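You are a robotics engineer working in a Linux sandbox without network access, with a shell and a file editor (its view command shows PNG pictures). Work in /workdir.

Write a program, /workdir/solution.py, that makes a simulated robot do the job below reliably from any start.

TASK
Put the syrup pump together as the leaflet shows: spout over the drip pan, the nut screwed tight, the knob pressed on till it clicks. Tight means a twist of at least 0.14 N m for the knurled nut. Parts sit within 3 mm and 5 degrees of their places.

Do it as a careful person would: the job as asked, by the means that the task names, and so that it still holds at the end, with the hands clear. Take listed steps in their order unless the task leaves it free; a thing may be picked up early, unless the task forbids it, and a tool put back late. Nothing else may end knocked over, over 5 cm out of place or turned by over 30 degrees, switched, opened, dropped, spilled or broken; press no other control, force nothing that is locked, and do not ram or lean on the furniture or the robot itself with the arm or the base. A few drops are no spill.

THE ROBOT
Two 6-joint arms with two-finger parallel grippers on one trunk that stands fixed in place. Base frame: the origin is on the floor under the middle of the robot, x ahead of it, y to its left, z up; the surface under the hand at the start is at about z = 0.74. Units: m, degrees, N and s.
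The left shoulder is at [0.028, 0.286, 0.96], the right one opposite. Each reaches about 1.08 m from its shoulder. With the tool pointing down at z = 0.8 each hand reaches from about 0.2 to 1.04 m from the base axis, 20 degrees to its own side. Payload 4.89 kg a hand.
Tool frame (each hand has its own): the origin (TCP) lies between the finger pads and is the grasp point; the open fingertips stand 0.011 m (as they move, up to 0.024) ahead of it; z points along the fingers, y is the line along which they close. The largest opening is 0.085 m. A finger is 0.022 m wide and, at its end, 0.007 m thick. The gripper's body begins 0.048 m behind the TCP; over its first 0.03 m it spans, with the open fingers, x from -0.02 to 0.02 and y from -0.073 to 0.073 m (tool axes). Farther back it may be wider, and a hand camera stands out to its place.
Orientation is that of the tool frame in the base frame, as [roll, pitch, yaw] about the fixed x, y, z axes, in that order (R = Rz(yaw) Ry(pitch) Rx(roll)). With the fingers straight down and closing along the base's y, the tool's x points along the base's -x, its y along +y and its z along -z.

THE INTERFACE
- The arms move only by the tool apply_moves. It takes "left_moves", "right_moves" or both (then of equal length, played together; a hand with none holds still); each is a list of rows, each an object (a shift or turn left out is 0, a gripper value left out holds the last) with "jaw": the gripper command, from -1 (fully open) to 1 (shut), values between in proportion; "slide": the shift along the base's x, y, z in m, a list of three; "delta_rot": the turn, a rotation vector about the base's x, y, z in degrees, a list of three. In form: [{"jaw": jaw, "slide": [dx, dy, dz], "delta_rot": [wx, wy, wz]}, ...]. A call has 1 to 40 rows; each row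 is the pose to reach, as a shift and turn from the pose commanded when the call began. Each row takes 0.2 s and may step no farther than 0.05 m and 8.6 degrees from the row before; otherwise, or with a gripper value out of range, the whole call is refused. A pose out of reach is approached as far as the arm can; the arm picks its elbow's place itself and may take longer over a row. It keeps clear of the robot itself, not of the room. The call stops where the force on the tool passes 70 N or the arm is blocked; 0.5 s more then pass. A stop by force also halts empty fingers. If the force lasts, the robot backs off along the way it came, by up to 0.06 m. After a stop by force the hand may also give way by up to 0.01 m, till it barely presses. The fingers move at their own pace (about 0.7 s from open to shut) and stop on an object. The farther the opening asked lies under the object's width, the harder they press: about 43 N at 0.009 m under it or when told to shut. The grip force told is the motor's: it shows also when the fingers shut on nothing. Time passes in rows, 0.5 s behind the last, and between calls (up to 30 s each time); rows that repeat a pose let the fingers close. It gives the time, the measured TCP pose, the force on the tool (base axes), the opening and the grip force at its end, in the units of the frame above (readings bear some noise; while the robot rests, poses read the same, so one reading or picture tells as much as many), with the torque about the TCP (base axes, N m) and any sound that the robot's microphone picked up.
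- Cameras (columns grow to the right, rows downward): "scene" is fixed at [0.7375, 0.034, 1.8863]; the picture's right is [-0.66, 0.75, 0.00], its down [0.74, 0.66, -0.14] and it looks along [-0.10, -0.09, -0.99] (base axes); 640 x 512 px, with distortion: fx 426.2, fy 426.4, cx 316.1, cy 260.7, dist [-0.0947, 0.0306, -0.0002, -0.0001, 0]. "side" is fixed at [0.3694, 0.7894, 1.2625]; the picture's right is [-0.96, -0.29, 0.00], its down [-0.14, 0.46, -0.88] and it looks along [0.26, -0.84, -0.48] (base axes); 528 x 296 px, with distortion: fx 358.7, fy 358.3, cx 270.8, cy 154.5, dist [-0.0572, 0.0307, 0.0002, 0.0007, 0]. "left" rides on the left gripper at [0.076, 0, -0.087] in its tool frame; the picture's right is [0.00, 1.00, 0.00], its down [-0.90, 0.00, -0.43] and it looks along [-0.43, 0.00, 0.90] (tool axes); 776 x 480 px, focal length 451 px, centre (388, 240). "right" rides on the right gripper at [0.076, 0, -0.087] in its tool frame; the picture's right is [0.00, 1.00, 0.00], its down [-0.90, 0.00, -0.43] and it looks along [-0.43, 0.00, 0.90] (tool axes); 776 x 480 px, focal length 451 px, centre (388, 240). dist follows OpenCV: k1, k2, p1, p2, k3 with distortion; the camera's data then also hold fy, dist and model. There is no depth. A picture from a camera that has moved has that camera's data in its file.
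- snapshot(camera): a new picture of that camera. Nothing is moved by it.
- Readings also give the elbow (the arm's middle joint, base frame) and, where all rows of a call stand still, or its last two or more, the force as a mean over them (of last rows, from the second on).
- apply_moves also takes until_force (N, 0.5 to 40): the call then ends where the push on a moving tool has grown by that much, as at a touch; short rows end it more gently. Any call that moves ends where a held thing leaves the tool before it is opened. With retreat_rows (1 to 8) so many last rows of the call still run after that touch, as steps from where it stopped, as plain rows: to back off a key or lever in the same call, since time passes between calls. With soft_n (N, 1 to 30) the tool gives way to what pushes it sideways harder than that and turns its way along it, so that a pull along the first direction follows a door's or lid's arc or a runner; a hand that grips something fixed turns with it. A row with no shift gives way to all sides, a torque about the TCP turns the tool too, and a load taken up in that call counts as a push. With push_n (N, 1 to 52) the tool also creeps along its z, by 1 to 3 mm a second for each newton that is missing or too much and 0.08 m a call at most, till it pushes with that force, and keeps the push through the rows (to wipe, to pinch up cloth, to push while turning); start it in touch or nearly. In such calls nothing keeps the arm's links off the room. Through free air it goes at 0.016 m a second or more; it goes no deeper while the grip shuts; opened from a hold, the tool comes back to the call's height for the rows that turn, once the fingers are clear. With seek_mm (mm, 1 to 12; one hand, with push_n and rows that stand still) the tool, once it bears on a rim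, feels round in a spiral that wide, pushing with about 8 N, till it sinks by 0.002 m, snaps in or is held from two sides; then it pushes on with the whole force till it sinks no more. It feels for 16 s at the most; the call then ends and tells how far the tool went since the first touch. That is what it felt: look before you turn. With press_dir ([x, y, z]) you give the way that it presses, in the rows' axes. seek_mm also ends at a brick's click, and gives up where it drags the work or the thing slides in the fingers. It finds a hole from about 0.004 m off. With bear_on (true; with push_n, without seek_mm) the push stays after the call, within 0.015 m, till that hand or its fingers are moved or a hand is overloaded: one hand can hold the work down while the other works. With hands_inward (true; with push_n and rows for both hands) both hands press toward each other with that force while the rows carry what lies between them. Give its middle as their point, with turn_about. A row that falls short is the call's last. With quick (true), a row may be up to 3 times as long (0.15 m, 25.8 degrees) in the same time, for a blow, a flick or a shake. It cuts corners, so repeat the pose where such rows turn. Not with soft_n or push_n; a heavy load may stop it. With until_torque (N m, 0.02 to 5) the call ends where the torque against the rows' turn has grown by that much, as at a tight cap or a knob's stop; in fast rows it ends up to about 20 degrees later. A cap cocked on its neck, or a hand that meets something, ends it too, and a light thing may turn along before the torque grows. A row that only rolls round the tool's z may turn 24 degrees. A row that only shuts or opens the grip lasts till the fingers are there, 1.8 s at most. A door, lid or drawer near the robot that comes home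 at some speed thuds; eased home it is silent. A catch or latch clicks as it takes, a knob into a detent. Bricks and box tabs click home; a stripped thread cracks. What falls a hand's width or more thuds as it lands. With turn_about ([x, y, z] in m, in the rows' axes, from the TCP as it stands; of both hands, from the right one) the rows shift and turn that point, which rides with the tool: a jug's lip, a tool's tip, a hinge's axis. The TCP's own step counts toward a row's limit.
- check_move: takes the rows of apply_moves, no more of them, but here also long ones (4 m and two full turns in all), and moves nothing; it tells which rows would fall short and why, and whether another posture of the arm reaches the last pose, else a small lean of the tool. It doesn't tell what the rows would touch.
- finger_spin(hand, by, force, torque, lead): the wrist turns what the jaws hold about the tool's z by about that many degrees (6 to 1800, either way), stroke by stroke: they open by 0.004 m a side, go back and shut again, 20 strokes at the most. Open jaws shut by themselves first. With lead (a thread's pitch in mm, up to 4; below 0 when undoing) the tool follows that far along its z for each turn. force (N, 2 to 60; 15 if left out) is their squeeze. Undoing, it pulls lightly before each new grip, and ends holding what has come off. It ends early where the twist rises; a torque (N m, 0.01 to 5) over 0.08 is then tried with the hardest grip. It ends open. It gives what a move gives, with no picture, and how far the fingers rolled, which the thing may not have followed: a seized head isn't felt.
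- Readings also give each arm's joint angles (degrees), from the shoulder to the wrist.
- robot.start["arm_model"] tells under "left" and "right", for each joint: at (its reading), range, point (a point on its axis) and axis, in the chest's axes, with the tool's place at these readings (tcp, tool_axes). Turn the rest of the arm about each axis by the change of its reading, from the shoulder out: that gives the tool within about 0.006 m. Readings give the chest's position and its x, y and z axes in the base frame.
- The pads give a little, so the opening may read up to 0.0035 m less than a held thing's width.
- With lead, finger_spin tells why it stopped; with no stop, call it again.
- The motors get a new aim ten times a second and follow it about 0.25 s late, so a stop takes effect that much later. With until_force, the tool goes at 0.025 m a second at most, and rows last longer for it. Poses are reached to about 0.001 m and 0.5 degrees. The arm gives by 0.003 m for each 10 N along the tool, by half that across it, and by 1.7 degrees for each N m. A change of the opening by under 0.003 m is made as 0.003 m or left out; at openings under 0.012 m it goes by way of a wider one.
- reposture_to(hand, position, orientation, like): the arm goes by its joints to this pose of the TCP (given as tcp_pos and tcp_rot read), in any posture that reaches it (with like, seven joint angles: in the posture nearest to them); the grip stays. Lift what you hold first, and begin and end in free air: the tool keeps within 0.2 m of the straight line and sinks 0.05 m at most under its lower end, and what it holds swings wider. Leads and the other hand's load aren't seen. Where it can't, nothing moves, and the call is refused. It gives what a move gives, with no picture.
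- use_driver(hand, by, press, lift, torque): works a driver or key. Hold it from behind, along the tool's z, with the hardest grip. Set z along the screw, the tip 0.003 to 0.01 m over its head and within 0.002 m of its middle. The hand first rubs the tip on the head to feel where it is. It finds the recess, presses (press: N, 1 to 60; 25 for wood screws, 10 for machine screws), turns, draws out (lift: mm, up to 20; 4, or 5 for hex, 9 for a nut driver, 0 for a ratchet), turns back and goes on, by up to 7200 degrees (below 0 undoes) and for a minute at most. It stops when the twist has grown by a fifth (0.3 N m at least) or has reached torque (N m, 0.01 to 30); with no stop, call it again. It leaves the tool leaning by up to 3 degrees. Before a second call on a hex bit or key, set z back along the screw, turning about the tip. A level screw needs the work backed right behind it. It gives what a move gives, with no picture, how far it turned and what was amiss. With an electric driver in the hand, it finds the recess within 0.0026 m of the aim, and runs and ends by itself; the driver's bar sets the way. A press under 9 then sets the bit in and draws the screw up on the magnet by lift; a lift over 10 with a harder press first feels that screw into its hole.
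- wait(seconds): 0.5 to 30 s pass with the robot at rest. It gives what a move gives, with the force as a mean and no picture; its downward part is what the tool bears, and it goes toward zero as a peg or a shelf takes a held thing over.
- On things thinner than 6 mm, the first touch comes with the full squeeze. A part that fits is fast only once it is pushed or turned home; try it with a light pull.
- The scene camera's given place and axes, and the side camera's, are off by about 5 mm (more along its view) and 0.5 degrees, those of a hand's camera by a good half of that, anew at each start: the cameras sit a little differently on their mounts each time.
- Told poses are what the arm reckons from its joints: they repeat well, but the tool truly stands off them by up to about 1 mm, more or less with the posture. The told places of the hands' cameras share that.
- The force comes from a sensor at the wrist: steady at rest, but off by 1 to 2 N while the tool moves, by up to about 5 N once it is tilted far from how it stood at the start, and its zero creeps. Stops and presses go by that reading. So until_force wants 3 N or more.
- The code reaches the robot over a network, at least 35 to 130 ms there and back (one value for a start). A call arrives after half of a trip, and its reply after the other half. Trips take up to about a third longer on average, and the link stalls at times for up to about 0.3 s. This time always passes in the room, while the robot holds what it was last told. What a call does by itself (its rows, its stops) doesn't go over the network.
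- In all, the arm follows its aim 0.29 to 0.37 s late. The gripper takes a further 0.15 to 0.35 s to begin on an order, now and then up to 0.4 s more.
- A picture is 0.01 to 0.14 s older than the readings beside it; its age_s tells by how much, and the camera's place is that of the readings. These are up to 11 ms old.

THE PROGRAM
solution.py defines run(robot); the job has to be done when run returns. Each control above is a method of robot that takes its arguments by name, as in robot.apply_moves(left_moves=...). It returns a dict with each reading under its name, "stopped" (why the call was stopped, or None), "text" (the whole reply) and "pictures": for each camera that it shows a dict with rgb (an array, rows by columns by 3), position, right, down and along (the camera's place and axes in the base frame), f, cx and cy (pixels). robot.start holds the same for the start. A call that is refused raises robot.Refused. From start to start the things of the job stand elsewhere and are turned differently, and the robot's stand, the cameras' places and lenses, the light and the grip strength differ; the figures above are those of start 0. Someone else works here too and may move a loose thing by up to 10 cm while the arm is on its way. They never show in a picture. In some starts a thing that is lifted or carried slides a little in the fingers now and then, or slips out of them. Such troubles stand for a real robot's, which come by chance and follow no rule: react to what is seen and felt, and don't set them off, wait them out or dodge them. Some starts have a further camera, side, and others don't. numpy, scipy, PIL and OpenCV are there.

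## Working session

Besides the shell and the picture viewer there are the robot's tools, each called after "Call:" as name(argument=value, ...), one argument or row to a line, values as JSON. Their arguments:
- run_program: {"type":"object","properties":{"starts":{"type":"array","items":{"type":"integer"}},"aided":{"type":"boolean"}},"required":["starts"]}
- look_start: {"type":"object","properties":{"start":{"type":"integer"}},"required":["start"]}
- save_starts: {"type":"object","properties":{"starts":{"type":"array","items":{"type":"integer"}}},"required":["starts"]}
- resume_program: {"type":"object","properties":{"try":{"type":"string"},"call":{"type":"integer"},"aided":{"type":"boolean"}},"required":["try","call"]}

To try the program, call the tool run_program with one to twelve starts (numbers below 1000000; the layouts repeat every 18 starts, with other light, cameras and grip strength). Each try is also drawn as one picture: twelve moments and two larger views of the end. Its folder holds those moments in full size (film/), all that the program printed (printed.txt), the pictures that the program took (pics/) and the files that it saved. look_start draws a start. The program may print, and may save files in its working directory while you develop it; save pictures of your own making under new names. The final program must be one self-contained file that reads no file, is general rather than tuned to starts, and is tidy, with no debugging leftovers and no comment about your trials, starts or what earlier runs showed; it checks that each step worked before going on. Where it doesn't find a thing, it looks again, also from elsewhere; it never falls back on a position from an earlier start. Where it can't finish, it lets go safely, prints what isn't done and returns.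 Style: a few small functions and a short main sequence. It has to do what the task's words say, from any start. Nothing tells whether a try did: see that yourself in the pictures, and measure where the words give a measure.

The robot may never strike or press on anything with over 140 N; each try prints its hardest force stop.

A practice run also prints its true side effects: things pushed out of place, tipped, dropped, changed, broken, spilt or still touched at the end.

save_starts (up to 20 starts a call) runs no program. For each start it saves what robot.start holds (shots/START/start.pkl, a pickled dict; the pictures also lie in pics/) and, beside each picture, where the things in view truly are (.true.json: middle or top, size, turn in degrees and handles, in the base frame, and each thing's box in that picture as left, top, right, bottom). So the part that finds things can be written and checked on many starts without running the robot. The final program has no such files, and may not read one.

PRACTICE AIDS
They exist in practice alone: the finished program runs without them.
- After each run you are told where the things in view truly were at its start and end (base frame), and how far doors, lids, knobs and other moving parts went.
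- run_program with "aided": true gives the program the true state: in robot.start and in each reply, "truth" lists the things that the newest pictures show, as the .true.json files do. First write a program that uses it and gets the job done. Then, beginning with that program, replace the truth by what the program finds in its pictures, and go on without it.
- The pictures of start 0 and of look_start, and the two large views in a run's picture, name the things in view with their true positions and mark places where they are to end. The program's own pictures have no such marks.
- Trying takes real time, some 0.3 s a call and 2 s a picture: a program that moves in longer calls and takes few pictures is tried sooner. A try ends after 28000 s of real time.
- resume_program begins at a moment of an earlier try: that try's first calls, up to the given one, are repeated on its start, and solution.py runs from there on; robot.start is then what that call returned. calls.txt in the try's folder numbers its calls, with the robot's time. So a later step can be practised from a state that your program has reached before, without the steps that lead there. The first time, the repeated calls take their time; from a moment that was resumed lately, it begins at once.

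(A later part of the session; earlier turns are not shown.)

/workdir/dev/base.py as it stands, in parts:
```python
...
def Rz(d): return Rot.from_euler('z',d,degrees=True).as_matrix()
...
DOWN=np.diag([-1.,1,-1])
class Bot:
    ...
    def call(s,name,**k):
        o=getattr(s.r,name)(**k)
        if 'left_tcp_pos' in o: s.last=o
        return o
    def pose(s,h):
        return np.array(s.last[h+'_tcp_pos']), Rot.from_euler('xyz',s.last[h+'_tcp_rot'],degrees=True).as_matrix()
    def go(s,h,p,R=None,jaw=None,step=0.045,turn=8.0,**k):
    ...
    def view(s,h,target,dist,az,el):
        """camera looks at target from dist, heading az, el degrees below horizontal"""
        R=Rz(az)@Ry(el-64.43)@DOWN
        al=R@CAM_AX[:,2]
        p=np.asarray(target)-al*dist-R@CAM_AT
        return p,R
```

Call:
run_program(
  starts=[0],
  aided=true,
)

```text
start 0: the program ran to its end; ended at 9 s after 9 calls; force stops 0; side effects: none; picture: runs/003_start0/film.png
truly, at the start (base frame, m): syrup jar middle [0.633, 0.136, 0.79], turned -14.0 degrees; pump body middle [0.712, -0.427, 0.766], turned -15.0 degrees; plunger middle [0.647, -0.256, 0.805], turned -69.0 degrees; knurled nut middle [0.515, 0.292, 0.749], turned 163.0 degrees; pump knob middle [0.411, -0.365, 0.754], turned -57.0 degrees; pump stand middle [0.63, -0.211, 0.79], turned -69.0 degrees
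truly, at the end (base frame, m): syrup jar middle [0.633, 0.136, 0.79], turned -14.0 degrees; pump body middle [0.712, -0.427, 0.766], turned -15.0 degrees; plunger middle [0.647, -0.256, 0.805], turned -69.0 degrees; knurled nut middle [0.515, 0.292, 0.749], turned 163.0 degrees; pump knob middle [0.411, -0.365, 0.754], turned -57.0 degrees; leaflet middle [0.955, 0.123, 0.873], turned -96.0 degrees; pump stand middle [0.63, -0.211, 0.79], turned -69.0 degrees; leaflet middle [1.211, -0.03, 0.873], turned 90.0 degrees
.0, 49.9, 127.0, 103.2, 24.5]\nleft_elbow: [0.348, 0.2619, 1.23]\nright_tcp_pos: [0.5, -0.4496, 1.1502]\nright_tcp_rot: [-179.9, 0.0, 180.0]\nright_ft_force: [0.1, 0.5, -0.2]\nright_mean force: [0.04, 0.65, -0.23]\nright_moment: [-0.07, 0.03, 0.0]\nright_gripper_width: 0.0851\nright_finger_force: 0.1\nright_joint angles: [-21.5, -9.7, 0.0, 97.8, 88.1, 90.1, -21.5]\nright_elbow: [-0.0039, -0.387, 1.3788]\nchest position: [-0.0002, -0.0001, 0.9601]\nchest axes: [[1.0, 0.0, 0.0], [0.0, 1.0, 0.0], [0.0, 0.0, 1.0]]', 'clock': 9.0, 'left_tcp_pos': [0.8299, -0.0693, 0.9928], 'left_tcp_rot': [-180.0, 29.5, -179.8], 'left_ft_force': [-2.6, 0.6, -0.8], 'left_mean force': [-2.52, 0.63, -0.89], 'left_moment': [-0.04, -0.38, -0.07], 'left_gripper_width': 0.0851, 'left_finger_force': 0.0, 'left_joint angles': [27.5, 50.6, 0.0, 49.9, 127.0, 103.2, 24.5], 'left_elbow': [0.348, 0.2619, 1.23], 'right_tcp_pos': [0.5, -0.4496, 1.1502], 'right_tcp_rot': [-179.9, 0.0, 180.0], 'right_ft_force': [0.1, 0.5, -0.2], 'right_mean force': [0.04, 0.65, -0.23], 'right_moment': [-0.07, 0.03, 0.0], 'right_gripper_width': 0.0851, 'right_finger_force': 0.1, 'right_joint angles': [-21.5, -9.7, 0.0, 97.8, 88.1, 90.1, -21.5], 'right_elbow': [-0.0039, -0.387, 1.3788], 'chest position': [-0.0002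, -0.0001, 0.9601], 'chest axes': [[1.0, 0.0, 0.0], [0.0, 1.0, 0.0], [0.0, 0.0, 1.0]], 'truth': [{'name': 'syrup jar', 'centre': [0.633, 0.136, 0.79], 'size': [0.056, 0.1, 0.1], 'yaw': -14.0, 'tilt': 0, 'foot_top_z': [0.74, 0.84]}, {'name': 'pump body', 'centre': [0.712, -0.427, 0.766], 'size': [0.06, 0.166, 0.133], 'yaw': -15.0, 'tilt': 79, 'foot_top_z': [0.724, 0.808]}, {'name': 'plunger', 'centre': [0.647, -0.256, 0.805], 'size': [0.02, 0.02, 0.115], 'yaw': -69.0, 'tilt': 0, 'foot_top_z': [0.748, 0.863]}, {'name': 'knurled nut', 'centre': [0.515, 0.292, 0.749], 'size': [0.038, 0.038, 0.018], 'yaw': 163.0, 'tilt': 0, 'foot_top_z': [0.74, 0.758]}, {'name': 'pump knob', 'centre': [0.411, -0.365, 0.754], 'size': [0.04, 0.04, 0.028], 'yaw': -57.0, 'tilt': 0, 'foot_top_z': [0.74, 0.768]}, {'name': 'leaflet', 'centre': [0.955, 0.123, 0.873], 'size': [0.42, 0.193, 0.265], 'yaw': -96.0, 'tilt': 0, 'foot_top_z': [0.74, 1.005]}, {'name': 'pump stand', 'centre': [0.63, -0.211, 0.79], 'size': [0.14, 0.12, 0.1], 'yaw': -69.0, 'tilt': 0, 'foot_top_z': [0.74, 0.84]}, {'name': 'leaflet', 'centre': [1.211, -0.03, 0.873], 'size': [0.42, 0.193, 0.265], 'yaw': 90.0, 'tilt': 0, 'foot_top_z': [0.74, 1.005]}], 'pictures': {}}
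```

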